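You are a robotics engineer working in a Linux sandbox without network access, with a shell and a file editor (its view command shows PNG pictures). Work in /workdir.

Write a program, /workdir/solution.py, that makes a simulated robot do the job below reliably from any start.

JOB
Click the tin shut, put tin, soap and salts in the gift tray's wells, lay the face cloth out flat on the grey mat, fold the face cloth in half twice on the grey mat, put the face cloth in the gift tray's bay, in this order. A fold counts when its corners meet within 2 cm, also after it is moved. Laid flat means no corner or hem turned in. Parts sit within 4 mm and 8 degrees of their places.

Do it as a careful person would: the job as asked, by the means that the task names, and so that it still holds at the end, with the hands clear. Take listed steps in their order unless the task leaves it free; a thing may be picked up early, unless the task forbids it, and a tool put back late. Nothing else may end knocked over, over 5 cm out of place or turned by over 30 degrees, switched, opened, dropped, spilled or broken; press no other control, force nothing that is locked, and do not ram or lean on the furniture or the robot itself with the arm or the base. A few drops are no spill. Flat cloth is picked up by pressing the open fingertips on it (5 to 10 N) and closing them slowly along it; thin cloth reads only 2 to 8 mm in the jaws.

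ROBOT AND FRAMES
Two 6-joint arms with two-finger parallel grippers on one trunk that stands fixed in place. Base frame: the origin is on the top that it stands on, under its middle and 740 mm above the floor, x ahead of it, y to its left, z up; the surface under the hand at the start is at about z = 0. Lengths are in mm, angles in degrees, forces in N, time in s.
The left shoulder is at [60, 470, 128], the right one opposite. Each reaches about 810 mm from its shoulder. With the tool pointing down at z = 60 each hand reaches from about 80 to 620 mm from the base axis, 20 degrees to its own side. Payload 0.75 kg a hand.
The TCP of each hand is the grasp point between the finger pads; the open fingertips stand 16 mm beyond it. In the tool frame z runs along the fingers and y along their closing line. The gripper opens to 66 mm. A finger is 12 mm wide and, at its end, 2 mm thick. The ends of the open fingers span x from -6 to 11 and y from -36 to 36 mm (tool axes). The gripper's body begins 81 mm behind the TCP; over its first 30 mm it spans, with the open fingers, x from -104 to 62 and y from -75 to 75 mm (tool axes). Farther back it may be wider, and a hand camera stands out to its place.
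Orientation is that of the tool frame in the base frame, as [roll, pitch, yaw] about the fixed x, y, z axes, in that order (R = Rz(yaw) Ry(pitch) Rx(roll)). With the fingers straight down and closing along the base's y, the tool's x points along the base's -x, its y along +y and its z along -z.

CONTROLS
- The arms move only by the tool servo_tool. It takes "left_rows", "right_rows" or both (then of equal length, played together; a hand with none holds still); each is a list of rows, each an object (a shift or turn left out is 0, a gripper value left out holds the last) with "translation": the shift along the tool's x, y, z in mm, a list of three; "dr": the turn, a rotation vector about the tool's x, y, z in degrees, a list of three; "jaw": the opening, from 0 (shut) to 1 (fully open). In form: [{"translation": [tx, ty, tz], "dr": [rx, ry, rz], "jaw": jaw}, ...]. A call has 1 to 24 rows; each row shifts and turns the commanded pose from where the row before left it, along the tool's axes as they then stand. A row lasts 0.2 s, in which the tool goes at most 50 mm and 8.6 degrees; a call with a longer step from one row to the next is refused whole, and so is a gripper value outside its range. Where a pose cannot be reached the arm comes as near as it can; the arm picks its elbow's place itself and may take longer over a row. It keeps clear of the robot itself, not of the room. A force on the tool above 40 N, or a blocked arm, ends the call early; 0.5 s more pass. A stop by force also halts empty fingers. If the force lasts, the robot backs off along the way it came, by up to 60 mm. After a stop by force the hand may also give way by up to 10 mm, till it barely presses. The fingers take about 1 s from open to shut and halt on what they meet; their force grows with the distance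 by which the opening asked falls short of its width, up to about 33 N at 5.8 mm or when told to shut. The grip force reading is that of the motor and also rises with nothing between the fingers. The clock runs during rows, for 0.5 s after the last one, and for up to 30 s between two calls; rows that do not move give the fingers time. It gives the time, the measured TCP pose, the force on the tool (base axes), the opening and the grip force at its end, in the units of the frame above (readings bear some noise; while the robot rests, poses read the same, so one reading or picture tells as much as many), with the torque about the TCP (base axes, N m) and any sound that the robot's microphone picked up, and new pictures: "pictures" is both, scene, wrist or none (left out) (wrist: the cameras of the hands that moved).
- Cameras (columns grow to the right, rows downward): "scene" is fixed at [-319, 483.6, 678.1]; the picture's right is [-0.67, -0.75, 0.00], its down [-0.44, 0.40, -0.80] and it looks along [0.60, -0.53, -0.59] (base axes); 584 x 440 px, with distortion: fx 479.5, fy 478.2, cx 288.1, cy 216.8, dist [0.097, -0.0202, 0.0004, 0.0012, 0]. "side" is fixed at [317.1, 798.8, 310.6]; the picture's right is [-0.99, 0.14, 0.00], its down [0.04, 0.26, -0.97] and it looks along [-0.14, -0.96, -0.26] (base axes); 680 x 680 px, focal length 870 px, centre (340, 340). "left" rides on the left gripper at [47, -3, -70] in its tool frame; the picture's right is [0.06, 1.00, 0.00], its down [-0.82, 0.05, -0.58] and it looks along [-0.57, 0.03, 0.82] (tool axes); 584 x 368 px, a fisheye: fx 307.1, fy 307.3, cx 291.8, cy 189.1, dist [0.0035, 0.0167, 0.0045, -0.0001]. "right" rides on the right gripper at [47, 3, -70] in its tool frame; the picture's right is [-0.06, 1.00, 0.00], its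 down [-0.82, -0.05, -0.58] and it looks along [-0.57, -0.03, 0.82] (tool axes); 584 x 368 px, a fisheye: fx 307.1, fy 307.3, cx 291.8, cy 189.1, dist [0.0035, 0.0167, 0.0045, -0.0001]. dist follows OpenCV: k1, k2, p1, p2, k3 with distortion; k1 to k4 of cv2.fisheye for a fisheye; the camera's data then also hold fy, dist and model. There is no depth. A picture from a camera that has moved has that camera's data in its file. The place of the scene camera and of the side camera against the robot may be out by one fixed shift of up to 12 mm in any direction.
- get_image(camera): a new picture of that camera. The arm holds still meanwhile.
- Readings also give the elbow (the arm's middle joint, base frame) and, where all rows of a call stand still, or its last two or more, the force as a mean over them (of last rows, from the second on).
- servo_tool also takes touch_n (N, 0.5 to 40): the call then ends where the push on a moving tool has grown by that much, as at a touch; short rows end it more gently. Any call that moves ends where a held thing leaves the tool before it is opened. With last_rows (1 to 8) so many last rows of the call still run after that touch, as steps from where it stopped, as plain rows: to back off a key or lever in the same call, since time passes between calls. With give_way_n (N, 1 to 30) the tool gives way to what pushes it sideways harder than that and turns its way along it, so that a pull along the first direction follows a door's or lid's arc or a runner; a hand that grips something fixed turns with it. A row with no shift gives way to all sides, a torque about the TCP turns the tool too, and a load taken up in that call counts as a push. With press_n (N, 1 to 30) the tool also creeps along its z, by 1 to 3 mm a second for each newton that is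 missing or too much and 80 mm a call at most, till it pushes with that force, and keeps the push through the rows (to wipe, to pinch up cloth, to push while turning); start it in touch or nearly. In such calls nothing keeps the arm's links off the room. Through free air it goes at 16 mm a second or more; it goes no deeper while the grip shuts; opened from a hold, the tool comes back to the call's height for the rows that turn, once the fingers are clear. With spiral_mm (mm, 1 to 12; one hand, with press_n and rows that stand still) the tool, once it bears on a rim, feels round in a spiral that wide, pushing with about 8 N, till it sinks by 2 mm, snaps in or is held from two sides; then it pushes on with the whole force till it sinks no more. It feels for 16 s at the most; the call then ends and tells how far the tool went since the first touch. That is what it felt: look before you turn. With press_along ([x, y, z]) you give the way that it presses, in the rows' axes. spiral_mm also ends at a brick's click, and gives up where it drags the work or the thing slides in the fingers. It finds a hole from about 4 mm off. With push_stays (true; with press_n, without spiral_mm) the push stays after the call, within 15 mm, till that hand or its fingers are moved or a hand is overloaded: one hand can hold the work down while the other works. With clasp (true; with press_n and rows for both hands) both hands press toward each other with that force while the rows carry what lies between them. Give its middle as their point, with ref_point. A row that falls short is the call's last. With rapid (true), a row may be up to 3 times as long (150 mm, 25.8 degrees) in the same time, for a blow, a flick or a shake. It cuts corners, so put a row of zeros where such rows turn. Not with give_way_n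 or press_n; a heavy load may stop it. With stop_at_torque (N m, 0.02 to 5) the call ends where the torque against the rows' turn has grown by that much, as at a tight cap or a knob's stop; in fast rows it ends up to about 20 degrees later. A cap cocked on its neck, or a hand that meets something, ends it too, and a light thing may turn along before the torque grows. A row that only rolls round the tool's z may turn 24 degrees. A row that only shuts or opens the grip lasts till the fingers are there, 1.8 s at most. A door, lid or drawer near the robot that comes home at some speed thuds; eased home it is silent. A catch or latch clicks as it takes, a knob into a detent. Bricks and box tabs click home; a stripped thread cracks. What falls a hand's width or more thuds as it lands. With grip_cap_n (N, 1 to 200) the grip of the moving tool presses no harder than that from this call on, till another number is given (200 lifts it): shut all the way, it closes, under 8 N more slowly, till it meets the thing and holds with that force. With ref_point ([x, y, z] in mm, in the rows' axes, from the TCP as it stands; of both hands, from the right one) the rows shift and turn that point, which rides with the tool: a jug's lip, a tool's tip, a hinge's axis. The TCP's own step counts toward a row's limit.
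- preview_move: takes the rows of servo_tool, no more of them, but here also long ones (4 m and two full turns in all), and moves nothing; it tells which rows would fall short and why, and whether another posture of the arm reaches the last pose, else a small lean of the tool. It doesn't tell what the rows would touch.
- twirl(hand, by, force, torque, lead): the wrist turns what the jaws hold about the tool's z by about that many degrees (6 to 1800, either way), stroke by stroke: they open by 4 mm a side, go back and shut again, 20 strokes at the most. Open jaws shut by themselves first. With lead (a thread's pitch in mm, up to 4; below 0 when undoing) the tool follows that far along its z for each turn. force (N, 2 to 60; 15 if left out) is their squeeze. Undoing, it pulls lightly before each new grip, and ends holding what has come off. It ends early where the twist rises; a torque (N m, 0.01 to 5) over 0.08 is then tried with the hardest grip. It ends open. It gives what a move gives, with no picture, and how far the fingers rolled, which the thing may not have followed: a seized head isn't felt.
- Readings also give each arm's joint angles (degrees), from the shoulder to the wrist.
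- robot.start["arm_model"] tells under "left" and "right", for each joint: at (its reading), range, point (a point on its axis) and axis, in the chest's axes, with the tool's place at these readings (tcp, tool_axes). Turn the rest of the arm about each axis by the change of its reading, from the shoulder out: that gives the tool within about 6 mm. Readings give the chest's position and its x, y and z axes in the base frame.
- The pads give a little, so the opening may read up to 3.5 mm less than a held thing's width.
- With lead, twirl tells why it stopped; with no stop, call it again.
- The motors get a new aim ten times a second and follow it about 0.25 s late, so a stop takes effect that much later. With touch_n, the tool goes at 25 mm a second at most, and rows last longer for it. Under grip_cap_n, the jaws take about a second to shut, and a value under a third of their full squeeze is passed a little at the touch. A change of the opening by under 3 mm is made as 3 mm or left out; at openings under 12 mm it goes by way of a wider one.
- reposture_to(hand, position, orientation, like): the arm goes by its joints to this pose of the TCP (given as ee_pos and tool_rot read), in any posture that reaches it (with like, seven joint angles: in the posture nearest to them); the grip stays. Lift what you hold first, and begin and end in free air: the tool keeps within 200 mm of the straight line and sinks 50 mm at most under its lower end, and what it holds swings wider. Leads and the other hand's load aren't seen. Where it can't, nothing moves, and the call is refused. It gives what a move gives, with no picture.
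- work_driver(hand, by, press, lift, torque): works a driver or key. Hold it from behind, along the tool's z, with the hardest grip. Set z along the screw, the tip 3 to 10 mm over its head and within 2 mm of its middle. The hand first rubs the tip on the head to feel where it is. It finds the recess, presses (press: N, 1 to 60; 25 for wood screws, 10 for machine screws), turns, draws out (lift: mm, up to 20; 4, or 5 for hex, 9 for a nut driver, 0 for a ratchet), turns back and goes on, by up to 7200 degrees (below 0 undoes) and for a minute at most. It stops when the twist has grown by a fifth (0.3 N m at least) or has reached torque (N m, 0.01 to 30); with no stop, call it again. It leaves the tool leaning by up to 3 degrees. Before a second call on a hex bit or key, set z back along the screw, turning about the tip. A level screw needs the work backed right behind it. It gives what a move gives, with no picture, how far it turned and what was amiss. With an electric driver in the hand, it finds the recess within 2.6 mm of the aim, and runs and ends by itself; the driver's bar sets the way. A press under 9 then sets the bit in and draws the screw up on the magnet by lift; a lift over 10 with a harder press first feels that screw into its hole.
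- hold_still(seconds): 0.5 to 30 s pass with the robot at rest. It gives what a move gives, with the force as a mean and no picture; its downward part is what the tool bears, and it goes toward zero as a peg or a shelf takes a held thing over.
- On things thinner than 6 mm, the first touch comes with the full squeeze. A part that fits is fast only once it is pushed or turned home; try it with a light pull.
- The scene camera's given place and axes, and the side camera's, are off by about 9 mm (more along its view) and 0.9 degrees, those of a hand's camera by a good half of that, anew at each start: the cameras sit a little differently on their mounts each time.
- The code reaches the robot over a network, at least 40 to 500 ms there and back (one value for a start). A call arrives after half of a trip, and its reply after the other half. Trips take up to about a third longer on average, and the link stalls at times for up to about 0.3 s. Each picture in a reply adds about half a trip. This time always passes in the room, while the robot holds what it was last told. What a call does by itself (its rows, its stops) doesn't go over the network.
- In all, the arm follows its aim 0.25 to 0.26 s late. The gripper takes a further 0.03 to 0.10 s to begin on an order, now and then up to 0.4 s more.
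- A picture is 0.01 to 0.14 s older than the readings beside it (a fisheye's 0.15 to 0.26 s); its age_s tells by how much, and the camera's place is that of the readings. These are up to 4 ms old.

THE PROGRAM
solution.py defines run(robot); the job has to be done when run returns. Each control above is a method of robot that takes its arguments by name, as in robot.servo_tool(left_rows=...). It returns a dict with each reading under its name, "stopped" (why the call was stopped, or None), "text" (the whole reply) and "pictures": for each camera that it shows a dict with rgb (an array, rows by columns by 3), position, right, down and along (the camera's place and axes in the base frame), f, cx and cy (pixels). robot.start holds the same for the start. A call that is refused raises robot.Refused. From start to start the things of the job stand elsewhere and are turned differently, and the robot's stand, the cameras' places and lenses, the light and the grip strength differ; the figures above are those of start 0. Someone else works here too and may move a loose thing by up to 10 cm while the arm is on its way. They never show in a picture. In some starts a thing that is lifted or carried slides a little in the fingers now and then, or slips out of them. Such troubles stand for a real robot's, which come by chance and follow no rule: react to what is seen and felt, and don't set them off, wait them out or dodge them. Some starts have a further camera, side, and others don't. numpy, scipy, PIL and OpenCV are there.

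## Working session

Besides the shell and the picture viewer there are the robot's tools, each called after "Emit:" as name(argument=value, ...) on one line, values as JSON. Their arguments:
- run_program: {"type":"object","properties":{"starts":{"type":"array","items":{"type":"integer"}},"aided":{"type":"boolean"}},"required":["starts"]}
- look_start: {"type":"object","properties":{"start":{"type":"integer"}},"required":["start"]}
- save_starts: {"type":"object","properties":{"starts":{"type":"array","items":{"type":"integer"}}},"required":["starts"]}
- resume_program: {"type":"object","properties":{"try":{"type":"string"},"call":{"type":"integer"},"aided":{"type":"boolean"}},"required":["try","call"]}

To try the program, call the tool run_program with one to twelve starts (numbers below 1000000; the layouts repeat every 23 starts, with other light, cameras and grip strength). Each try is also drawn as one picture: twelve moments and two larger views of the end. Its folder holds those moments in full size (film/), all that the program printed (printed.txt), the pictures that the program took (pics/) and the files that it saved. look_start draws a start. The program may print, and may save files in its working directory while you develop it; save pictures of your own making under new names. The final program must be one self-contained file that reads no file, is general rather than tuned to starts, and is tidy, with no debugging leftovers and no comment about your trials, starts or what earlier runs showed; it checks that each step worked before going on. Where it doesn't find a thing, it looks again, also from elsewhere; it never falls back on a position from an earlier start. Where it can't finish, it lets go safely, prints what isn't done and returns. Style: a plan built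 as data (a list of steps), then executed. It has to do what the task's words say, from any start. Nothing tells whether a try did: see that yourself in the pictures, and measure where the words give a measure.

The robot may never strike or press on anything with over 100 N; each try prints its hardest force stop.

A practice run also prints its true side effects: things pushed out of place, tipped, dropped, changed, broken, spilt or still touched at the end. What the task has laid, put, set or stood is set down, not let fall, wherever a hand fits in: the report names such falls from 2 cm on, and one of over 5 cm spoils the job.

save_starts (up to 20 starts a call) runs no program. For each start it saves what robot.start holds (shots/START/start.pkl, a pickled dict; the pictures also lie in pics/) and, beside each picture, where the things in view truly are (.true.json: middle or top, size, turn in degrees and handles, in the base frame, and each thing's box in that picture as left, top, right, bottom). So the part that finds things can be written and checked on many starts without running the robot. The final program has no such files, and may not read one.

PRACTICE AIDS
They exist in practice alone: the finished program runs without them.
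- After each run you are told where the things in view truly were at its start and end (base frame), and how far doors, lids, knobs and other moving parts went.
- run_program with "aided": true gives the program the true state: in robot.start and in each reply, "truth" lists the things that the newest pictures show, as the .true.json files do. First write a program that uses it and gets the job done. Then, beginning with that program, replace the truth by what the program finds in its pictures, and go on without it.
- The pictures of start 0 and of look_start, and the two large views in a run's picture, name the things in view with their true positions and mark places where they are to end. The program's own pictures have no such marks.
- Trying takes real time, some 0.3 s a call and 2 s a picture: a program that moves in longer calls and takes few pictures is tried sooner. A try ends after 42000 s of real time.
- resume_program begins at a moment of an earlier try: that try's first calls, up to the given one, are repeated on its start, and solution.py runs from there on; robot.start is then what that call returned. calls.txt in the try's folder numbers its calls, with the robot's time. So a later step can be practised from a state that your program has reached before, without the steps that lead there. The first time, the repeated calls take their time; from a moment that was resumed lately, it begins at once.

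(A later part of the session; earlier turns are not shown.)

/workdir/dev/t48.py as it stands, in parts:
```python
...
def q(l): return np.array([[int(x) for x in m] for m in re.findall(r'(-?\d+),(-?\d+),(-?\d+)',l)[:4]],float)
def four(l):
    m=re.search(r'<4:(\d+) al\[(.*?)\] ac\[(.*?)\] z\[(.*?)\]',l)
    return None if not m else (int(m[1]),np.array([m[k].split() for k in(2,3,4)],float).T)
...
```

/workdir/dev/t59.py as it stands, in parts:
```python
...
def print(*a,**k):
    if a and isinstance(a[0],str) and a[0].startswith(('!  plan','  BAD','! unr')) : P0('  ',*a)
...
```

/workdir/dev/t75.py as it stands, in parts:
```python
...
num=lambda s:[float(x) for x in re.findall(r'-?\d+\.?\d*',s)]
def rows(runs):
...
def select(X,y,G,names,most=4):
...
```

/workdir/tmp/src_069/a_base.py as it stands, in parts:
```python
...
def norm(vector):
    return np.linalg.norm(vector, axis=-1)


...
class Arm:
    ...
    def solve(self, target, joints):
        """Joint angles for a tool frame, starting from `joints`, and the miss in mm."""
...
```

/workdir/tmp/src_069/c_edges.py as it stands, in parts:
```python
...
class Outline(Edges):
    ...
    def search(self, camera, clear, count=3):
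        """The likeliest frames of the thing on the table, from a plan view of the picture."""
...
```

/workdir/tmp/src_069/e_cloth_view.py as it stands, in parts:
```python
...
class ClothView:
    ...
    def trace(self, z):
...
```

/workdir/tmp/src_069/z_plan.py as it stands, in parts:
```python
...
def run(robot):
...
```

```bash
cd /workdir && cat dev/t49.py; python3 dev/t49.py 68 69 70
```

```text
import sys,re,glob,numpy as np
exec(open('/workdir/dev/t48.py').read().split('import os')[0])
print('start | mat al | mat ac | took gap z | hang z | laid gap z | d_al | d_ac')
for run in sys.argv[1:]:
  for d in sorted(glob.glob('/workdir/runs/%03d_*'%int(run)),key=lambda d:int(d.split('start')[1])):
    T=[l[1:].strip() for l in open(d+'/trace.txt') if l.startswith('!')]; g=lambda t:[l for l in T if l.startswith(t)]
    try:
        st=g('stack')[-1]; Q=q(st); Q[:,:2]-=Q[:,:2].mean(0); tk=four(g('took')[-1])[1]; h=four(g('hang')[-1])[1]; la=four(g('laid')[-1])[1]; m,fr=four((g('free') or g('bay'))[-1])
    except Exception as e: continue
    D=np.linalg.norm(Q[:,None,:2]-Q[None,:,:2],axis=-1).max()
    print('%3s %s %2.0f>%2d|%s|%s|%4s%s|%s|%4s%s|%s|%s'%(d.split('start')[1],st.split(']')[0][7:].split()[3:4],D,m,f(Q[:,0]),f(Q[:,1]),g('took')[-1].split()[1],f(tk[:,2]),f(h[:,2]-h[:,2].min()),g('laid')[-1].split()[1],f(la[:,2]),f(fr[:,0]-Q[:,0]),f(fr[:,1]-Q[:,1])))
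start | mat al | mat ac | took gap z | hang z | laid gap z | d_al | d_ac
218 ['-94.'] 17>18| -7   3   4  -1| -2  -1  10  -6|11.2 51  30  28  13| 37  13  10   0| 8.8 66  45  43  29|  3   3   2  -7| -4  -6  -3  12
230 ['-91.'] 13>17| -7   3   4   1|  1  -3   7  -4|12.1 48  24  17   7| 40  14   7   0|10.8 64  41  33  22|  0   1   4  -5| -1   0   1  -1
231 ['-90.'] 16>14| -7   3   7  -4|  6  -0  -0  -6|12.9 43  47  15  14| 33  30   0   5|11.7 61  62  30  30|  1   1  -0  -2| -2  -2  -0   4
232 ['-93.'] 17>27| -9   7   5  -3|  8   2  -1  -8|12.6 35  37  34  10| 24  23  19   0| 9.9 49  51  48  25|  5  -1  -1  -4|  8  -2  -3  -3
233 ['-92.'] 15>20| -7   5   5  -3|  2  -2   7  -6|14.6 50  26  15  13| 34   8   0   0| 8.5 65  41  32  27|  3   1   0  -5| -6  -5  -3  13
234 ['-93.'] 20>19| -3   7   1  -5| -1  -1  11  -8|16.5 50  27  24  15| 27   4   4   0|11.3 64  41  39  30|  2   1   1  -4| -6  -3   1   7
235 ['-88.'] 17>14|-10   3   7  -1|  4   2   0  -6|12.1 43  44  19  13| 29  28   2   0|11.0 56  58  31  27|  5   2  -1  -5|  3  -1  -2   0
236 ['-82.'] 20>21| -8  -0   8   0| 10  -9   5  -7|11.9 32  46  31   5| 24  35  20   0|10.3 48  62  48  20|  0   0   2  -2| -0  -1   1   1
238 ['-92.'] 20>19| -2  12  -4  -6| -0   2   3  -4|10.5 49  39  33  21| 23  11   8   0| 9.9 62  53  46  34|  0  -0   0  -0|  0   0  -3   3
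243 ['-89.'] 18>21|-10   8   6  -2|  3   3   3  -8| 9.8 46  38  21   9| 35  23   8   0| 8.4 62  55  38  23|  8   2  -2  -8| -8  -4   0  11
244 ['-89.'] 21>25|-12   8   8  -3|  8   1   1 -11|12.7 34  36  29  13| 18  17  12   0| 8.6 49  51  43  28|  9   0  -1 -10|  7  -5  -4   3
248 ['-90.'] 16>19| -5   4   5  -5|  8  -4   4  -8|11.6 42  53  40  19| 21  29  15   0|10.4 55  66  52  31|  4  -0   1  -4|  2  -4  -0   2
253 ['-91.'] 15>13| -6   9   1  -3|  0  -0   4  -4|11.5 50  44  31  22| 25  14   7   0|10.0 65  60  47  37|  3  -1  -2  -1| -4  -0   0   4
254 ['-82.'] 19>21|-12   2   8   2|  4  -6   4  -3|14.6 36  36  30  16| 15  17   8   0|10.8 53  56  47  32|  4   0  -2  -2| -5  -5  -1  13
255 ['-97.'] 15>12| -7   7   3  -3|  2  -3   2  -2|17.2 49  28  21   9| 39  16  10   0|12.0 63  41  35  23|  4  -1  -1  -2| -0  -3   2   1
256 ['-89.'] 21>18|-10   0   8   2| -2  -5  10  -3|10.5 48  22  28  14| 32   6   8   0| 9.4 63  36  42  28|  6  -0   0  -6| -4  -3  -2   8
257 ['-99.'] 16>18| -6  10   1  -4|  0   1   4  -6|10.4 47  41  25  18| 26  16   4   0| 8.8 61  55  39  31|  2   1  -1  -3| -3  -0  -4   8
259 ['-84.'] 16>18| -8   2   8  -2|  3  -6   6  -4|12.4 41  26  27  13| 26  10   9   0|10.9 56  42  41  23|  2  -0   2  -4| -2  -5  -2  10
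260 ['-89.'] 19>17| -8   2   7  -0| -2  -3  10  -4|10.9 48  29  28  14| 33  10   9   0| 9.9 61  40  40  27|  7   0   0  -8|  0  -5  -1   4
262 ['-89.'] 18>22| -9   4   5   0| -3  -5   8   0|13.9 50  32  31  22| 25   4   2   0|11.4 64  44  41  30|  2  -1  -1   1| -7  -3   2   8
263 ['-87.'] 19>16|-10   2   7   0|  0  -8   8  -1| 9.5 44  20  28  17| 27   1   6   0| 8.7 58  35  40  31|  5   1  -2  -3|  1  -2  -2   5
264 ['-92.'] 16>14|-11   5   5   2|  0   0   4  -4|15.0 49  42  19   9| 42  31   6   0|11.5 64  61  31  23|  3   1  -4  -1| -2  -4  -4  12
265 ['-92.'] 15>16|-10   4   4   1| -0  -4   6  -0|12.4 48  34  28  13| 29  11   5   0|10.5 63  49  41  22|  5   1   1  -6| -0  -4   0   4
261 ['-88.'] 14>16| -6   6   2  -2|  6   2   0  -8|11.9 38  40  36  21| 15  12   9   0| 8.8 55  57  52  36|  2   2  -0  -4|  2  -4  -2   6
266 ['-93.'] 19>21|-12   7   5  -1|  4   1   1  -6|12.9 44  44  36  14| 29  23  16   0|11.3 57  57  49  27|  5   3  -0  -7| -7  -4  -3  14
267 ['-90.'] 24>17|-12   6   7  -0| 12  -3   0  -9|13.5 33  31  16  10| 23  16   1   0| 9.1 50  47  32  28|  5  -1  -5   0| -7  -4  -3  13
268 ['-91.'] 18>21| -6   8   6  -6|  4  -0   4  -8|14.5 38  39  24  23| 18  15   0   9| 9.8 54  54  39  40|  4   0  -2  -4| -2   0   2   0
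269 ['-93.'] 16>16|-10   6   4   0|  5   1   2  -7| 9.9 42  44  10   5| 35  32   2   0| 9.0 55  56  23  18|  6   2  -1  -7|  1  -4  -7   9
270 ['-91.'] 17>22| -5   4   5  -4|  2  -2   6  -8|11.8 46  44  31  13| 28  21   9   0|10.6 60  57  41  29|  3   2   1  -6| -4  -2   4   2
271 ['-92.'] 13>16| -8   2   6   0|  4  -2   4  -6|14.3 47  47  36  17| 28  23  11   0|11.5 61  60  48  31|  4   2  -0  -6|  4  -2  -0  -2
272 ['-94.'] 14>19| -8   4   5  -1|  2  -2   6  -6|14.0 47  30  23  11| 35  11   0   0| 8.6 59  33  24  24|  7   0   1  -9|  2  -4  -0   0
277 ['-91.'] 16>18| -5  10   1  -5|  4   1   0  -5|11.2 43  46  40  21| 19  17  14   0| 9.3 59  62  56  37|  1   0   0  -2| -2   0  -1   3
280 ['-90.'] 14>21| -8   6   3  -2|  2   3   4  -8|13.4 40  38  28   5| 30  27  16   0|10.6 57  57  42  17|  5   3   2  -8| -2  -1   1   1
281 ['-89.'] 29>22|-16   8   8   0| 12   0  -1 -12|12.8 32  41  34  16| 16  24  16   0|10.9 48  59  51  33|  6  -2  -0  -4| -0  -0  -2   3
282 ['-90.'] 17>17| -4   7   3  -6|  7   1   2 -10|12.2 35  38  28  18| 13  13   5   0|10.3 49  52  42  32|  6  -1  -1  -4| -2  -1  -3   6
```

```bash
cd /workdir && cat > dev/t90.py <<'E'
import sys,re,glob,itertools,numpy as np
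exec(open('/workdir/dev/t48.py').read().split('import os')[0])
np.set_printoptions(precision=2)
vec=lambda Q:np.r_[(Q[:2].mean(0)-Q[2:].mean(0))[:2],(Q[0]-Q[1])[:2],(Q[2]-Q[3])[:2]]
def cor(v): m,A,B=v[...,:2],v[...,2:4],v[...,4:]; return np.stack([m+A/2,m-A/2,B/2,-B/2],-2)
M=[];B=[];run=[]
for r in sys.argv[1:]:
  for d in sorted(glob.glob('/workdir/runs/%03d_*'%int(r))):
    T=[l[1:].strip() for l in open(d+'/trace.txt') if l.startswith('!')]; g=lambda t:[l for l in T if l.startswith(t)]
    if g('wiped') and g('free') and four(g('wiped')[-1]) and four(g('free')[-1]): M.append(vec(four(g('wiped')[-1])[1])); B.append(vec(four(g('free')[-1])[1])); run.append(int(r))
M=np.array(M);B=np.array(B);run=np.array(run)
for r in np.unique(run): print(r,'mat',M[run==r].mean(0),M[run==r].std(0),'pack',(B-M)[run==r].mean(0),(B-M)[run==r].std(0))
X=M-M.mean(0); D=B-M; K=np.linalg.solve(X.T@X+150*np.eye(6),X.T@(D-D.mean(0))); E=D-D.mean(0)-X@K; print(K.T); print('resid',E.std(0))
N=M.copy()
for r in np.unique(run): N[run==r,:2]-=N[run==r,:2].mean(0)
N[:,2:]-=N[:,2:].mean(0)
rng=np.random.default_rng(0); n=6000
S=N[rng.integers(len(N),size=n)]*0.93+rng.normal(size=(n,6))@np.linalg.cholesky(np.cov(N.T)).T*0.45; R=E[rng.integers(len(N),size=n)]*1.05+rng.normal(size=(n,6))@np.linalg.cholesky(np.cov(E.T)).T*0.45
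def mx(v): Q=cor(v); return np.linalg.norm(Q[:,:,None]-Q[:,None],axis=-1).max((1,2))
def ev(p,t,s,o,d=0,kp=1,km=1):
    m=S*km+np.r_[p,t,M[:,2:].mean(0)+np.array([s,1.2*s+o+d/2,s,1.2*s-o+d/2])]; b=m+(D.mean(0)+(m-M.mean(0))@K+R)*kp
    a,c=mx(m)<=20,mx(b)<=20; return (a&c).mean(),a.mean(),c.mean()
print('mean',M.mean(0))
res=sorted(((ev(*k),k) for k in itertools.product((-6,-4.5,-3,-1.5),(0,1.5,3,4.5),(-3,-2,-1,0,1),(-3,-1.5,0,1.5))),reverse=True)
for r,k in res[:8]: print(k,np.round(r,3))
k=res[0][1]
for d in(-8,-4,0,4): print('odiff',d,np.round(max(ev(k[0],k[1],k[2]+s,k[3],d) for s in(-1,0,1,2)),3))
print('half pack',ev(*k,kp=.5),'no pack',ev(*k,kp=0),'mat noise .7',ev(*k,km=.7))
E
python3 dev/t90.py 68 69 70
```

```text
68 mat [ -1.96   3.21 -12.08   5.25   7.67  10.67] [4.62 4.33 4.15 6.4  2.49 4.01] pack [ 4.25 -3.38  2.08  1.83  4.75 -5.42] [3.12 5.18 3.17 4.84 2.17 5.71]
69 mat [ -4.73  -2.68 -12.73   4.09   6.     8.55] [4.46 3.46 2.14 4.27 2.   2.54] pack [ 4.23 -6.23  3.55  0.27  1.64 -7.82] [2.15 2.89 2.06 2.8  3.8  4.84]
70 mat [ -2.21   5.54 -14.25   5.92   6.67   9.83] [3.53 3.61 3.92 4.37 2.09 2.3 ] pack [ 5.5  -3.75  3.58 -0.08  4.58 -5.75] [1.9  3.83 2.63 3.64 4.01 7.11]
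[[-0.27  0.1  -0.12 -0.19  0.16  0.16]
 [ 0.08  0.3   0.22 -0.03  0.04 -0.12]
 [-0.11  0.01 -0.3  -0.03  0.2   0.08]
 [-0.11  0.16  0.07 -0.06  0.05 -0.06]
 [-0.1   0.13  0.13 -0.23  0.08  0.35]
 [ 0.25  0.04  0.48  0.1   0.2  -0.16]]
resid [1.76 3.86 2.2  3.84 3.1  5.45]
mean [ -2.91   2.16 -13.03   5.11   6.8    9.71]
(-3, 3, -2, 1.5) [0.66 0.8  0.75]
(-3, 3, -2, 0) [0.65 0.82 0.75]
(-3, 4.5, -2, 1.5) [0.65 0.79 0.75]
(-3, 3, -1, 1.5) [0.65 0.82 0.73]
(-1.5, 3, -2, 1.5) [0.65 0.81 0.73]
(-3, 1.5, -2, 1.5) [0.64 0.81 0.73]
(-3, 3, -1, 0) [0.64 0.83 0.72]
(-3, 4.5, -2, 0) [0.64 0.8  0.74]
odiff -8 [0.69 0.84 0.77]
odiff -4 [0.68 0.84 0.76]
odiff 0 [0.66 0.8  0.75]
odiff 4 [0.62 0.78 0.72]
half pack (np.float64(0.7835), np.float64(0.8036666666666666), np.float64(0.8615)) no pack (np.float64(0.8036666666666666), np.float64(0.8036666666666666), np.float64(0.8036666666666666)) mat noise .7 (np.float64(0.809), np.float64(0.9183333333333333), np.float64(0.8603333333333333))
```

```bash
cd /workdir && cat dev/t30.py dev/t36.py; ls runs/070_start281/pics | tail -60 | tr '\n' ' '
```

```text
exec(open('/workdir/dev/lib.py').read())
# wrist pictures (apex, down) of fold 1
ims=[];labs=[]
for rs in sys.argv[1].split(','):
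    run,s=rs.split(':'); d='/workdir/runs/%03d_start%s'%(int(run),s); L=load(d); n=0; marks=[]
    for l in open(d+'/trace.txt'):
        if l.startswith('#'): n=int(l.split()[0][1:])
        if l.startswith('!'): marks.append((l[1:].split()[0],n))
    for cam in sys.argv[3].split(','):
      for tag in sys.argv[2].split(','):
        name,_,k=tag.partition(':'); n=[n for t,n in marks if t==name][int(k or 0)]
        i=next(i for i in range(n,-1,-1) if cam in (L[i]['out'].get('pictures') or {})); im=bgr(L[i]['out']['pictures'][cam]['rgb'])
        g=(im/255.)**0.8*255; ims.append(g[20:368,92:492].astype(np.uint8)); labs.append('%s #%d %s %s'%(rs,i,tag,cam[0]))
montage(ims,'/workdir/tmp/m1.png',int(sys.argv[4]),float(sys.argv[5]),labs)
exec(open('/workdir/dev/lib.py').read())
# fixed-camera crops round the cloth at '!' tags: run:start,... tags cols scale [half]
ims=[];labs=[]; half=int(sys.argv[5]) if len(sys.argv)>5 else 110
for rs in sys.argv[1].split(','):
    run,s=rs.split(':'); d='/workdir/runs/%03d_start%s'%(int(run),s); L=load(d); n=0; marks=[]
    for l in open(d+'/trace.txt'):
        if l.startswith('#'): n=int(l.split()[0][1:])
        if l.startswith('!'): marks.append((l[1:].split()[0],n))
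    for tag in sys.argv[2].split(','):
        name,_,k=tag.partition(':')
        try: n=[n for t,n in marks if t==name][int(k or 0)]
        except IndexError: ims.append(np.zeros((300,400,3),np.uint8)); labs.append(rs+' -'); continue
        i=next(i for i in range(n,-1,-1) if L[i]['name']=='get_image'); o=L[i]['out']; pic=list(o['pictures'].values())[0]; c=Camera(pic)
        t=truth(o,'face cloth'); p=np.array(t['centre'],float) if t else np.array([200,-100,10.]); x,y=c.pixels(p); r=half*c.focal[0]/norm(p-c.place[:3,3])
        M=np.array([[200/r,0,200-x*200/r],[0,200/r,150-y*200/r]]); ims.append(cv2.warpAffine(bgr(c.rgb),M,(400,300),flags=cv2.INTER_CUBIC)); labs.append('%s #%d %s'%(rs,i,tag))
montage(ims,'/workdir/tmp/m1.png',int(sys.argv[3]),float(sys.argv[4]),labs)
194_right.json 194_right.png 195_right.json 195_right.png 196_right.json 196_right.png 197_right.json 197_right.png 198_side.json 198_side.png 200_right.json 200_right.png 205_side.json 205_side.png 207_side.json 207_side.png 208_right.json 208_right.png 209_side.json 209_side.png 212_side.json 212_side.png 214_side.json 214_side.png 215_right.json 215_right.png 216_side.json 216_side.png 217_side.json 217_side.png 221_right.json 221_right.png 222_side.json 222_side.png 223_side.json 223_side.png 224_right.json 224_right.png 225_right.json 225_right.png 228_left.json 228_left.png 229_left.json 229_left.png 230_side.json 230_side.png 235_side.json 235_side.png 237_side.json 237_side.png 240_side.json 240_side.png 243_side.json 243_side.png 246_left.json 246_left.png 247_left.json 247_left.png 248_side.json 248_side.png 
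```

```bash
cd /workdir && python3 dev/t36.py 70:281,70:267,70:261,70:272 took:1,taut:1,down:1,open:1,wiped 5 0.95 110
```

```text
(no output)
```

View /workdir/tmp/m1.png

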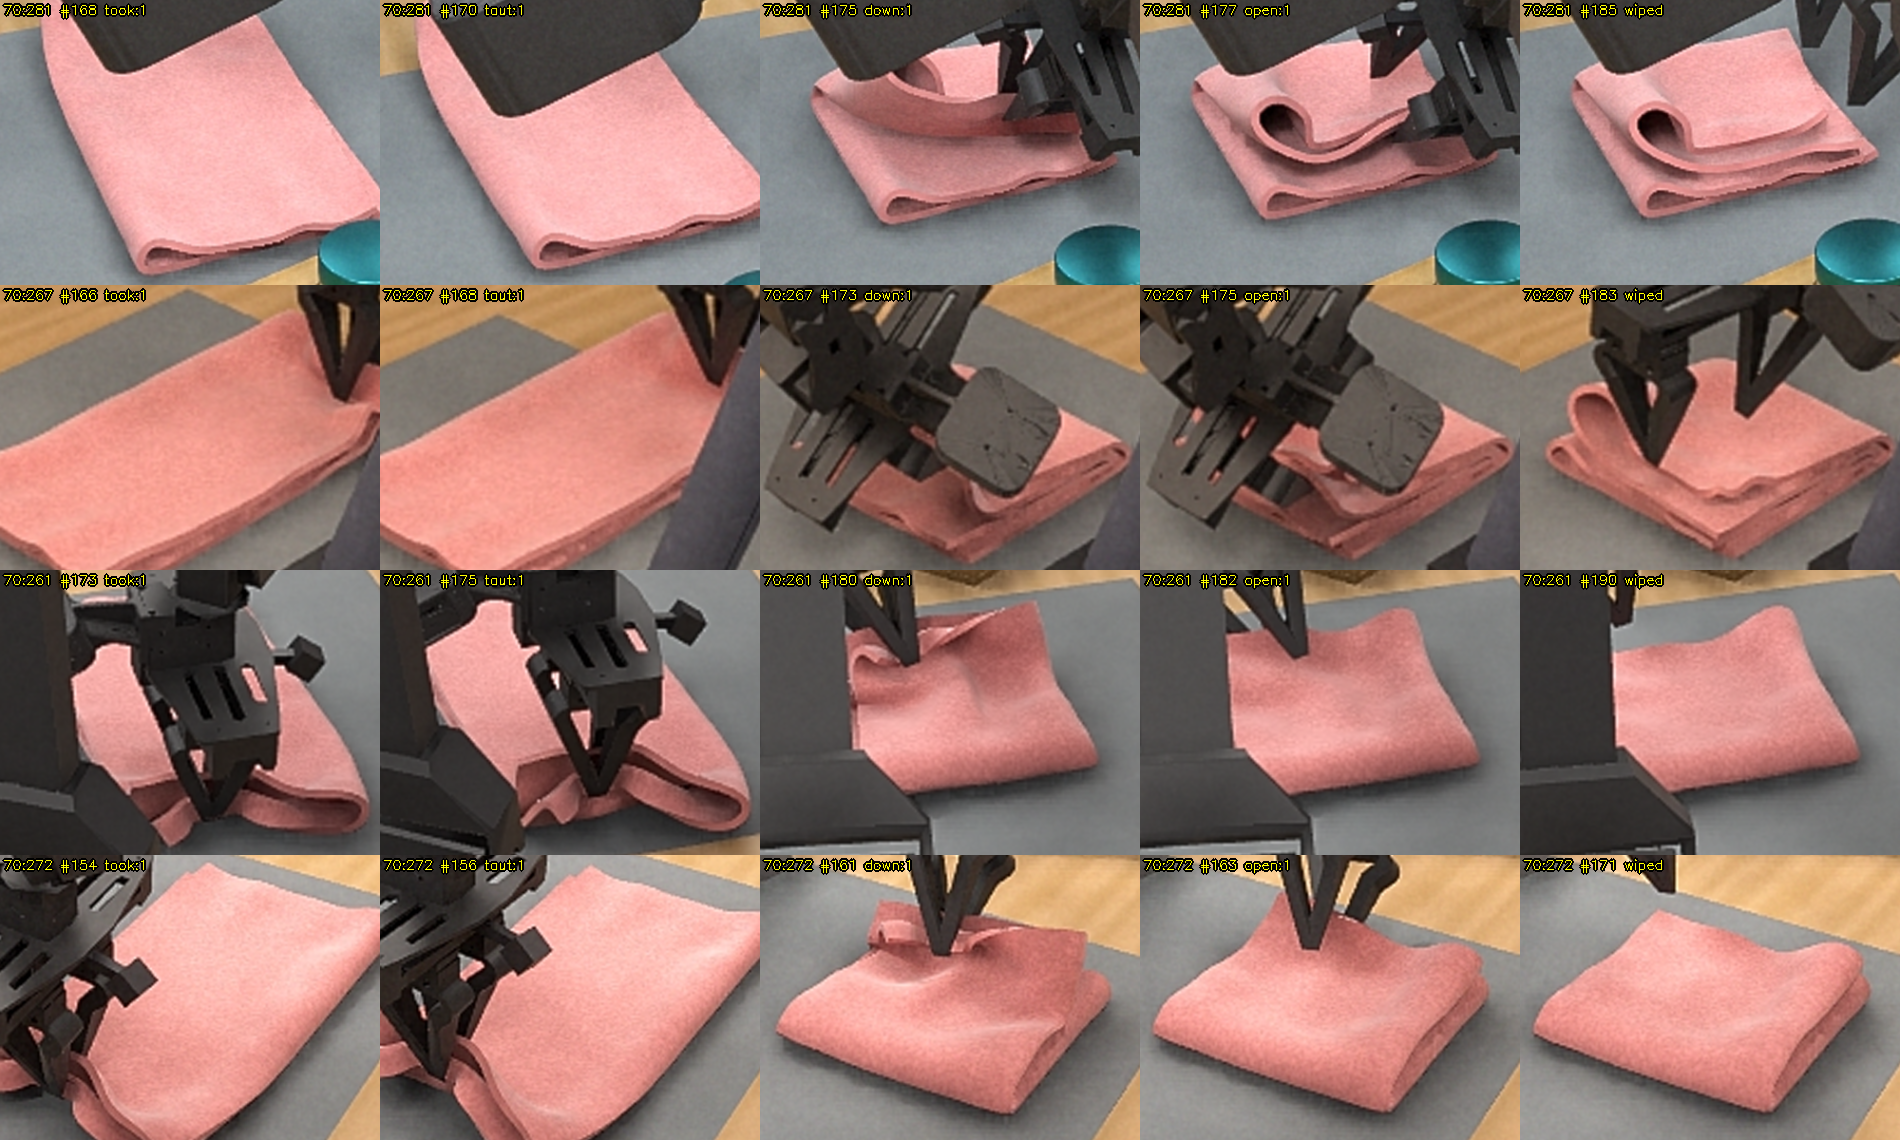

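```bash
cd /workdir && cat > dev/t91.py <<'E'
exec(open('/workdir/dev/t75.py').read().split("if __name__")[0])
R=rows([65,67,68,69,70])
for r in R:
    T=[l for l in open('/workdir/runs/%03d_start%d/trace.txt'%r[:2]) if l.startswith('!  wiped')][0]; m=re.search(r'top(\d+)',T); r[3]['top']=int(m[1]) if m else 60
    D=q([l for l in open('/workdir/runs/%03d_start%d/trace.txt'%r[:2]) if l.startswith('!  plan')][-1].split(']')[-1]); r[2]['a']=(D[0]-D[1])[1]; r[2]['sR']=(D[1]-D[0])[0]
R=[r for r in R if r[3]['top']<60]
for r in sorted(R,key=lambda r:r[3]['top']): print(r[0],r[1],'L%2d'%(r[1]%23),' '.join('%s%4.0f'%(n,r[3][n]) for n in('top','t','a_al','a_ac','dac')),'|',' '.join('%s%5.0f'%(n,r[2][n]) for n in('a','draw','lean','etilt','gap','c2x','tkx')))
names=list(R[0][2]); X=np.array([[r[2][n] for n in names] for r in R]); run=np.array([r[0] for r in R]); G=(run[:,None]==np.unique(run)).astype(float)
print(select(X,np.array([r[3]['top'] for r in R]),G,names))
E
python3 dev/t91.py
```

```text
65 165 L 4 top  35 t  -2 a_al  -9 a_ac  -2 dac  -7 | a    5 draw   10 lean   45 etilt   12 gap   10 c2x  -10 tkx   -0
67 216 L 9 top  36 t  -5 a_al  -8 a_ac   2 dac  -4 | a    6 draw   10 lean   45 etilt   12 gap    8 c2x   -6 tkx    1
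67 211 L 4 top  37 t  -4 a_al -15 a_ac  -8 dac  -7 | a   -1 draw   10 lean   45 etilt    8 gap   10 c2x   -1 tkx    1
69 262 L 9 top  37 t  -8 a_al -13 a_ac   2 dac  -4 | a    6 draw   10 lean   45 etilt   12 gap    8 c2x   -4 tkx    2
70 270 L17 top  37 t   1 a_al  -8 a_ac   4 dac  -5 | a    9 draw   24 lean   45 etilt    4 gap    8 c2x  -10 tkx    0
68 218 L11 top  38 t  -4 a_al -10 a_ac  -1 dac  -2 | a    1 draw   24 lean   45 etilt    4 gap    8 c2x   -6 tkx    2
68 230 L 0 top  38 t  -2 a_al -10 a_ac   5 dac  -3 | a    8 draw   38 lean   45 etilt    4 gap    8 c2x  -11 tkx    1
68 234 L 4 top  38 t  -2 a_al -10 a_ac   0 dac  -4 | a    4 draw   10 lean   45 etilt   12 gap   11 c2x   -5 tkx    0
69 256 L 3 top  38 t  -6 a_al -10 a_ac   3 dac  -5 | a    8 draw   10 lean   45 etilt    8 gap    9 c2x  -10 tkx    1
69 260 L 7 top  38 t  -5 a_al -10 a_ac   1 dac  -5 | a    6 draw   19 lean   45 etilt    8 gap    9 c2x  -10 tkx    1
69 263 L10 top  38 t  -7 a_al -12 a_ac   9 dac  -4 | a   13 draw   49 lean   40 etilt    0 gap    8 c2x  -18 tkx    2
69 265 L12 top  38 t  -4 a_al -14 a_ac   5 dac  -1 | a    6 draw   10 lean   45 etilt   12 gap    9 c2x   -4 tkx    2
67 217 L10 top  39 t  -2 a_al -10 a_ac   4 dac  -3 | a    7 draw   44 lean   45 etilt   16 gap    9 c2x   -9 tkx    0
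65 178 L17 top  40 t   2 a_al -12 a_ac   1 dac  -8 | a    9 draw   16 lean   45 etilt    8 gap    9 c2x  -10 tkx   -0
67 214 L 7 top  40 t   0 a_al -12 a_ac   3 dac  -6 | a    9 draw   16 lean   45 etilt   12 gap    7 c2x   -7 tkx    2
68 233 L 3 top  40 t  -0 a_al -12 a_ac   4 dac  -3 | a    7 draw   10 lean   45 etilt   12 gap    8 c2x   -6 tkx    2
68 238 L 8 top  40 t   2 a_al -15 a_ac  -3 dac  -7 | a    4 draw   23 lean   45 etilt   12 gap    8 c2x   -3 tkx    0
69 264 L11 top  40 t   1 a_al -16 a_ac   0 dac  -6 | a    6 draw   18 lean   45 etilt    4 gap   10 c2x   -3 tkx    2
70 269 L16 top  40 t   6 a_al -16 a_ac   3 dac  -3 | a    6 draw   10 lean   35 etilt    8 gap   11 c2x   -6 tkx   -1
65 161 L 0 top  41 t   4 a_al -14 a_ac   2 dac  -5 | a    7 draw   34 lean   45 etilt    4 gap    8 c2x  -10 tkx    1
65 164 L 3 top  41 t   4 a_al -14 a_ac   2 dac  -5 | a    7 draw   10 lean   45 etilt   12 gap    8 c2x   -9 tkx    0
65 171 L10 top  41 t   3 a_al -16 a_ac   2 dac  -7 | a    9 draw   44 lean   45 etilt   16 gap    8 c2x   -8 tkx    1
67 210 L 3 top  41 t   2 a_al -18 a_ac  -1 dac  -2 | a    1 draw   10 lean   45 etilt    4 gap    8 c2x   -1 tkx    1
67 212 L 5 top  41 t   1 a_al -18 a_ac   5 dac  -4 | a    9 draw   50 lean   35 etilt    8 gap   11 c2x  -15 tkx    2
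68 235 L 5 top  41 t   6 a_al -13 a_ac   3 dac  -8 | a   11 draw   50 lean   35 etilt   12 gap    8 c2x  -17 tkx    3
69 255 L 2 top  41 t  -0 a_al -15 a_ac   4 dac  -2 | a    6 draw   11 lean   35 etilt    4 gap   11 c2x   -4 tkx    1
69 257 L 4 top  41 t   2 a_al -15 a_ac  -3 dac  -3 | a    0 draw   10 lean   45 etilt    8 gap    8 c2x   -3 tkx    1
70 271 L18 top  41 t   2 a_al  -9 a_ac   7 dac  -1 | a    8 draw   10 lean   40 etilt   12 gap   10 c2x   -6 tkx    3
70 272 L19 top  41 t   0 a_al -12 a_ac   4 dac  -4 | a    8 draw   10 lean   40 etilt   12 gap    9 c2x   -4 tkx    1
70 277 L 1 top  41 t   6 a_al -15 a_ac   2 dac  -6 | a    8 draw   50 lean   45 etilt   16 gap    8 c2x  -10 tkx    0
67 208 L 1 top  42 t  -1 a_al -10 a_ac   5 dac  -6 | a   11 draw   50 lean   45 etilt   16 gap    8 c2x   -8 tkx   -0
67 213 L 6 top  42 t   6 a_al -12 a_ac   2 dac  -6 | a    8 draw   50 lean   45 etilt   16 gap    8 c2x   -2 tkx   -0
67 219 L12 top  42 t   6 a_al -13 a_ac  -4 dac -15 | a   11 draw   10 lean   45 etilt   12 gap    8 c2x   -2 tkx    2
68 231 L 1 top  42 t   6 a_al  -9 a_ac   7 dac -10 | a   17 draw   50 lean   45 etilt   16 gap    8 c2x  -12 tkx    2
69 253 L 0 top  42 t   0 a_al -15 a_ac   1 dac  -1 | a    2 draw   37 lean   45 etilt    0 gap    8 c2x   -7 tkx   -1
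70 261 L 8 top  42 t   8 a_al -13 a_ac   5 dac  -5 | a   10 draw   43 lean   45 etilt   12 gap    8 c2x  -11 tkx   -1
70 280 L 4 top  42 t   4 a_al -14 a_ac  -1 dac  -9 | a    8 draw   10 lean   45 etilt   12 gap   10 c2x   -9 tkx    0
65 174 L13 top  43 t   8 a_al  -6 a_ac  11 dac  -2 | a   13 draw   27 lean   45 etilt    4 gap    7 c2x   -4 tkx    2
65 175 L14 top  43 t  10 a_al -11 a_ac   3 dac  -6 | a    9 draw   28 lean   45 etilt   20 gap    9 c2x   -6 tkx    3
65 180 L19 top  43 t   8 a_al -10 a_ac   6 dac  -5 | a   11 draw   10 lean   40 etilt   12 gap   10 c2x   -7 tkx    2
67 207 L 0 top  43 t   8 a_al -13 a_ac   5 dac  -6 | a   11 draw   36 lean   45 etilt    4 gap    9 c2x   -9 tkx    2
67 209 L 2 top  43 t  10 a_al -20 a_ac  11 dac   4 | a    7 draw   12 lean   35 etilt    4 gap    8 c2x   -7 tkx    1
69 254 L 1 top  43 t  -0 a_al -13 a_ac  12 dac  -6 | a   18 draw   50 lean   45 etilt   12 gap   10 c2x  -34 tkx    0
69 259 L 6 top  43 t  -2 a_al -10 a_ac  10 dac  -7 | a   17 draw   50 lean   45 etilt   12 gap    9 c2x  -30 tkx    1
70 266 L13 top  43 t   5 a_al -19 a_ac   3 dac  -8 | a   11 draw   28 lean   45 etilt    4 gap    7 c2x    1 tkx    1
65 167 L 6 top  44 t   6 a_al  -2 a_ac  16 dac   0 | a   16 draw   50 lean   40 etilt    0 gap    8 c2x  -25 tkx    1
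68 232 L 2 top  44 t  10 a_al -16 a_ac   5 dac  -3 | a    8 draw   15 lean   35 etilt    4 gap    8 c2x   -4 tkx    3
68 243 L13 top  44 t   6 a_al -18 a_ac   0 dac -10 | a   10 draw   22 lean   45 etilt    4 gap    7 c2x   -6 tkx    1
68 248 L18 top  44 t   4 a_al  -8 a_ac  14 dac  -1 | a   15 draw   10 lean   40 etilt   16 gap    9 c2x   -8 tkx    3
70 268 L15 top  44 t   4 a_al -13 a_ac   5 dac  -5 | a   10 draw   42 lean   40 etilt    4 gap    7 c2x   -5 tkx    1
70 282 L 6 top  44 t   8 a_al -12 a_ac   6 dac  -6 | a   12 draw   50 lean   45 etilt   16 gap    8 c2x  -18 tkx   -1
65 166 L 5 top  46 t  22 a_al -23 a_ac   6 dac  -3 | a    9 draw   50 lean   35 etilt   16 gap   11 c2x  -14 tkx    2
68 236 L 6 top  48 t   2 a_al  -5 a_ac  20 dac   6 | a   14 draw   50 lean   35 etilt   -4 gap    8 c2x  -38 tkx   -0
65 169 L 8 top  49 t  14 a_al -24 a_ac  11 dac   7 | a    4 draw   44 lean   45 etilt   12 gap    9 c2x   -8 tkx    3
70 267 L14 top  49 t  10 a_al -16 a_ac  17 dac   9 | a    8 draw   45 lean   40 etilt    8 gap    9 c2x   -8 tkx    2
68 244 L14 top  52 t  10 a_al -19 a_ac   8 dac  -3 | a   11 draw   40 lean   40 etilt    8 gap    6 c2x   -8 tkx    3
70 281 L 5 top  53 t  13 a_al -23 a_ac  13 dac   5 | a    8 draw   50 lean   35 etilt   16 gap   10 c2x  -16 tkx    2
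('3.6 +dw 3.3 +dnz 3.1', array([41.83, 40.36, 43.37, 39.71, 42.97,  0.51, -1.43]))
```

```bash
cd /workdir && cat > dev/t92.py <<'E'
exec(open('/workdir/dev/t75.py').read().split("if __name__")[0])
R=[]
for run in (68,69,70):
  for d in sorted(glob.glob('/workdir/runs/%03d_*'%int(run)),key=lambda d:int(d.split('start')[1])):
    T=[l[1:].strip() for l in open(d+'/trace.txt') if l.startswith('!')]; g=lambda t:[l for l in T if l.startswith(t)]
    try:
        st=g('stack')[-1]; Q=q(st); Q[:,:2]-=Q[:,:2].mean(0); tk=four(g('took')[-1])[1]; la=four(g('laid')[-1])[1]; m,fr=four((g('free') or g('bay'))[-1])
    except Exception as e: continue
    gp=num(st.split(']')[0]); h=g('hang')[-1].split('>')[-1]; p0,p1=np.array(num(h)).reshape(2,6); tks=num(g('took')[-1].split(']')[0])
    c,s=np.cos(np.radians(p1[3]-gp[3])),np.sin(np.radians(p1[3]-gp[3])); rot=np.array([[c,s],[-s,c]]); l0=rot@p0[4:]; l1=rot@p1[4:]
    X=dict(gx=gp[0],gy=gp[1],lx=gp[4],ly=gp[5],spin=p1[3]-gp[3],l0x=l0[0],l0y=l0[1],l1x=l1[0],l1y=l1[1],gap=tks[0],kx=tks[1],ky=tks[2],kz=tks[3],lgap=num(g('laid')[-1])[0],
       t=Q[:2,1].mean()-Q[2:,1].mean(),p=Q[:2,0].mean()-Q[2:,0].mean(),Aal=(Q[0]-Q[1])[0],Aac=(Q[0]-Q[1])[1],Bal=(Q[2]-Q[3])[0],Bac=(Q[2]-Q[3])[1])
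    dd=fr[:,:2]-Q[:,:2]; Y=dict(al0=dd[0,0],al3=dd[3,0],ac0=dd[0,1],ac3=dd[3,1],size=np.sqrt((dd**2).sum()),m=m)
    R.append((run,int(d.split('start')[1]),X,Y))
for r in sorted(R,key=lambda r:r[2]['ly']): print(r[1],'L%2d'%(r[1]%23),' '.join('%s%4.0f'%(n,r[3][n]) for n in r[3]),'|',' '.join('%s%4.0f'%(n,r[2][n]) for n in list(r[2])[:15]))
names=list(R[0][2]); X=np.array([[r[2][n] for n in names] for r in R])
for k in R[0][3]: print(k,*select(X,np.array([r[3][k] for r in R]),np.ones((len(R),1)),names))
E
python3 dev/t92.py
```

```text
218 L11 al0   3 al3  -7 ac0  -4 ac3  12 size  17 m  18 | gx 170 gy-118 lx  12 ly  -8 spin -36 l0x  12 l0y  -8 l1x  12 l1y  -8 gap  11 kx   5 ky  -5 kz   9 lgap   9 t  -4
230 L 0 al0   0 al3  -5 ac0  -1 ac3  -1 size   7 m  17 | gx 159 gy-118 lx  13 ly  -8 spin -32 l0x  13 l0y  -7 l1x  13 l1y  -7 gap  12 kx  10 ky -12 kz   9 lgap  11 t  -2
264 L11 al0   3 al3  -1 ac0  -2 ac3  12 size  14 m  14 | gx 164 gy-116 lx  13 ly  -8 spin -37 l0x  12 l0y  -8 l1x  12 l1y  -8 gap  15 kx  10 ky  -8 kz   9 lgap  12 t   1
265 L12 al0   5 al3  -6 ac0  -0 ac3   4 size   9 m  16 | gx 163 gy-105 lx  13 ly  -5 spin  17 l0x  13 l0y  -5 l1x  13 l1y  -5 gap  12 kx   8 ky  -4 kz   9 lgap  10 t  -5
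266 L13 al0   5 al3  -7 ac0  -7 ac3  14 size  19 m  21 | gx 169 gy-106 lx  13 ly  -5 spin  43 l0x  13 l0y  -5 l1x  13 l1y  -5 gap  13 kx  11 ky  -3 kz   8 lgap  11 t   5
243 L13 al0   8 al3  -8 ac0  -8 ac3  11 size  18 m  21 | gx 172 gy-109 lx  13 ly  -4 spin  39 l0x  13 l0y  -4 l1x  13 l1y  -4 gap  10 kx   6 ky  -5 kz  10 lgap   8 t   6
253 L 0 al0   3 al3  -1 ac0  -4 ac3   4 size   7 m  13 | gx 165 gy-106 lx  13 ly  -4 spin -30 l0x  13 l0y  -4 l1x  13 l1y  -4 gap  12 kx  12 ky -12 kz   9 lgap  10 t   0
256 L 3 al0   6 al3  -6 ac0  -4 ac3   8 size  13 m  18 | gx 161 gy-103 lx  13 ly  -4 spin  -7 l0x  14 l0y  -3 l1x  14 l1y  -3 gap  10 kx   5 ky  -4 kz   9 lgap   9 t  -7
270 L17 al0   3 al3  -6 ac0  -4 ac3   2 size   9 m  22 | gx 159 gy-116 lx  13 ly  -4 spin -42 l0x  13 l0y  -4 l1x  13 l1y  -4 gap  12 kx   7 ky  -5 kz   8 lgap  11 t   1
259 L 6 al0   2 al3  -4 ac0  -2 ac3  10 size  12 m  18 | gx 146 gy-103 lx  13 ly  -3 spin   3 l0x  14 l0y  -4 l1x  14 l1y  -4 gap  12 kx   9 ky  -8 kz   8 lgap  11 t  -2
260 L 7 al0   7 al3  -8 ac0   0 ac3   4 size  12 m  17 | gx 157 gy-109 lx  13 ly  -3 spin   3 l0x  13 l0y  -4 l1x  13 l1y  -4 gap  11 kx   7 ky -12 kz   8 lgap  10 t  -6
236 L 6 al0   0 al3  -2 ac0  -0 ac3   1 size   3 m  21 | gx 132 gy-101 lx  13 ly  -2 spin  -1 l0x  13 l0y  -2 l1x  13 l1y  -2 gap  12 kx   6 ky -12 kz   8 lgap  10 t   2
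254 L 1 al0   4 al3  -2 ac0  -5 ac3  13 size  16 m  21 | gx 143 gy -97 lx  13 ly  -2 spin -10 l0x  14 l0y  -3 l1x  11 l1y  -4 gap  15 kx   7 ky  -7 kz   9 lgap  11 t  -2
255 L 2 al0   4 al3  -2 ac0  -0 ac3   1 size   6 m  12 | gx 167 gy -53 lx  13 ly  -2 spin  39 l0x  13 l0y  -1 l1x  13 l1y  -1 gap  17 kx  12 ky  -4 kz   8 lgap  12 t  -0
257 L 4 al0   2 al3  -3 ac0  -3 ac3   8 size  10 m  18 | gx 166 gy -87 lx  13 ly  -2 spin  14 l0x  13 l0y  -2 l1x  13 l1y  -2 gap  10 kx   9 ky  -5 kz   8 lgap   9 t   2
232 L 2 al0   5 al3  -4 ac0   8 ac3  -3 size  11 m  27 | gx 170 gy -66 lx  13 ly  -1 spin  36 l0x  13 l0y  -1 l1x  13 l1y  -1 gap  13 kx   8 ky  -6 kz  10 lgap  10 t  10
233 L 3 al0   3 al3  -5 ac0  -6 ac3  13 size  17 m  20 | gx 171 gy -96 lx  13 ly  -1 spin  -3 l0x  13 l0y  -0 l1x  13 l1y  -0 gap  15 kx   7 ky  -3 kz   8 lgap   8 t  -0
234 L 4 al0   2 al3  -4 ac0  -6 ac3   7 size  11 m  19 | gx 168 gy -89 lx  13 ly  -1 spin   7 l0x  13 l0y  -1 l1x  13 l1y  -1 gap  16 kx   6 ky  -5 kz   6 lgap  11 t  -2
238 L 8 al0   0 al3  -0 ac0   0 ac3   3 size   4 m  19 | gx 168 gy -68 lx  13 ly  -1 spin -44 l0x  13 l0y  -1 l1x  13 l1y  -1 gap  10 kx  12 ky  -5 kz  10 lgap  10 t   2
244 L14 al0   9 al3 -10 ac0   7 ac3   3 size  17 m  25 | gx 170 gy -77 lx  13 ly  -1 spin -32 l0x  13 l0y  -0 l1x  13 l1y  -0 gap  13 kx  11 ky  -4 kz  11 lgap   9 t  10
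248 L18 al0   4 al3  -4 ac0   2 ac3   2 size   7 m  19 | gx 166 gy -64 lx  13 ly  -1 spin   4 l0x  13 l0y  -1 l1x  13 l1y  -1 gap  12 kx   9 ky  -5 kz  12 lgap  10 t   4
268 L15 al0   4 al3  -4 ac0  -2 ac3   0 size   7 m  21 | gx 166 gy -81 lx  13 ly  -1 spin -41 l0x  13 l0y  -1 l1x  13 l1y  -1 gap  14 kx   6 ky  -4 kz  10 lgap  10 t   4
269 L16 al0   6 al3  -7 ac0   1 ac3   9 size  15 m  16 | gx 164 gy -55 lx  13 ly  -1 spin  -8 l0x  13 l0y  -0 l1x  13 l1y  -0 gap  10 kx  12 ky  -2 kz   9 lgap   9 t   6
272 L19 al0   7 al3  -9 ac0   2 ac3   0 size  12 m  19 | gx 173 gy -69 lx  13 ly  -1 spin  26 l0x  13 l0y  -1 l1x  13 l1y  -1 gap  14 kx   7 ky  -5 kz   9 lgap   9 t   0
277 L 1 al0   1 al3  -2 ac0  -2 ac3   3 size   4 m  18 | gx 162 gy -85 lx  13 ly  -1 spin   1 l0x  13 l0y  -1 l1x  10 l1y  -2 gap  11 kx  10 ky  -4 kz   8 lgap   9 t   5
282 L 6 al0   6 al3  -4 ac0  -2 ac3   6 size  10 m  17 | gx 159 gy -83 lx  13 ly  -1 spin  11 l0x  13 l0y  -1 l1x  13 l1y  -1 gap  12 kx   9 ky  -5 kz   7 lgap  10 t   8
231 L 1 al0   1 al3  -2 ac0  -2 ac3   4 size   5 m  14 | gx 163 gy -87 lx  13 ly  -0 spin  -1 l0x  13 l0y   0 l1x  13 l1y   0 gap  13 kx  12 ky  -4 kz   8 lgap  12 t   6
235 L 5 al0   5 al3  -5 ac0   3 ac3   0 size   8 m  14 | gx 160 gy -51 lx  13 ly   0 spin  14 l0x  13 l0y  -0 l1x  13 l1y  -0 gap  12 kx  14 ky  -6 kz  11 lgap  11 t   6
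262 L 9 al0   2 al3   1 ac0  -7 ac3   8 size  12 m  22 | gx 162 gy-101 lx  13 ly  -0 spin -45 l0x  13 l0y  -0 l1x  13 l1y  -0 gap  14 kx   7 ky  -4 kz   8 lgap  11 t  -8
263 L10 al0   5 al3  -3 ac0   1 ac3   5 size   8 m  16 | gx 141 gy -95 lx  13 ly   0 spin -10 l0x  13 l0y   0 l1x  13 l1y   0 gap  10 kx  11 ky  -6 kz   8 lgap   9 t  -8
261 L 8 al0   2 al3  -4 ac0   2 ac3   6 size   9 m  16 | gx 160 gy -97 lx  13 ly   0 spin  41 l0x  13 l0y   0 l1x  13 l1y   0 gap  12 kx   6 ky  -5 kz   9 lgap   9 t   7
267 L14 al0   5 al3   0 ac0  -7 ac3  13 size  17 m  17 | gx 164 gy -85 lx  13 ly   0 spin -32 l0x  13 l0y  -0 l1x  13 l1y  -0 gap  14 kx  12 ky  -9 kz  10 lgap   9 t   9
271 L18 al0   4 al3  -6 ac0   4 ac3  -2 size   9 m  16 | gx 164 gy -74 lx  13 ly  -0 spin   4 l0x  13 l0y   0 l1x  13 l1y   0 gap  14 kx   6 ky  -4 kz  10 lgap  12 t   1
280 L 4 al0   5 al3  -8 ac0  -2 ac3   1 size  10 m  21 | gx 160 gy -99 lx  13 ly  -0 spin   4 l0x  13 l0y   0 l1x  13 l1y   0 gap  13 kx   5 ky -13 kz   7 lgap  11 t   4
281 L 5 al0   6 al3  -4 ac0  -0 ac3   3 size   9 m  22 | gx 158 gy -33 lx  13 ly  -0 spin  16 l0x  13 l0y  -1 l1x  13 l1y  -1 gap  13 kx   9 ky  -3 kz  12 lgap  11 t  12
al0 2.2 +Aal 2.1 +p 2.0 +gx 1.9 +lgap 1.8 [ 4.   -0.17 -0.27  0.08 -0.58]
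al3 2.8 +Bac 2.6 +spin 2.4 [-4.31 -0.44 -0.04]
ac0 3.9 +gy 3.4 [-1.47  0.09]
ac3 4.8 +gy 4.6 +Aal 4.2 +ky 4.0 [ 5.24 -0.15 -0.5   0.56]
size 4.3 +p 4.1 +gx 3.5 +gy 3.3 +Aal 3.2 [10.76 -0.53  0.23 -0.08 -0.4 ]
m 3.3 +kx 3.1 +Aal 2.8 +Bal 2.6 [18.43 -0.78 -0.45  0.5 ]
```

```bash
cd /workdir && python3 dev/t36.py 70:266,69:264,70:271,70:277 stack,took:2,hang,laid,free 5 0.95 130
```

```text
(no output)
```

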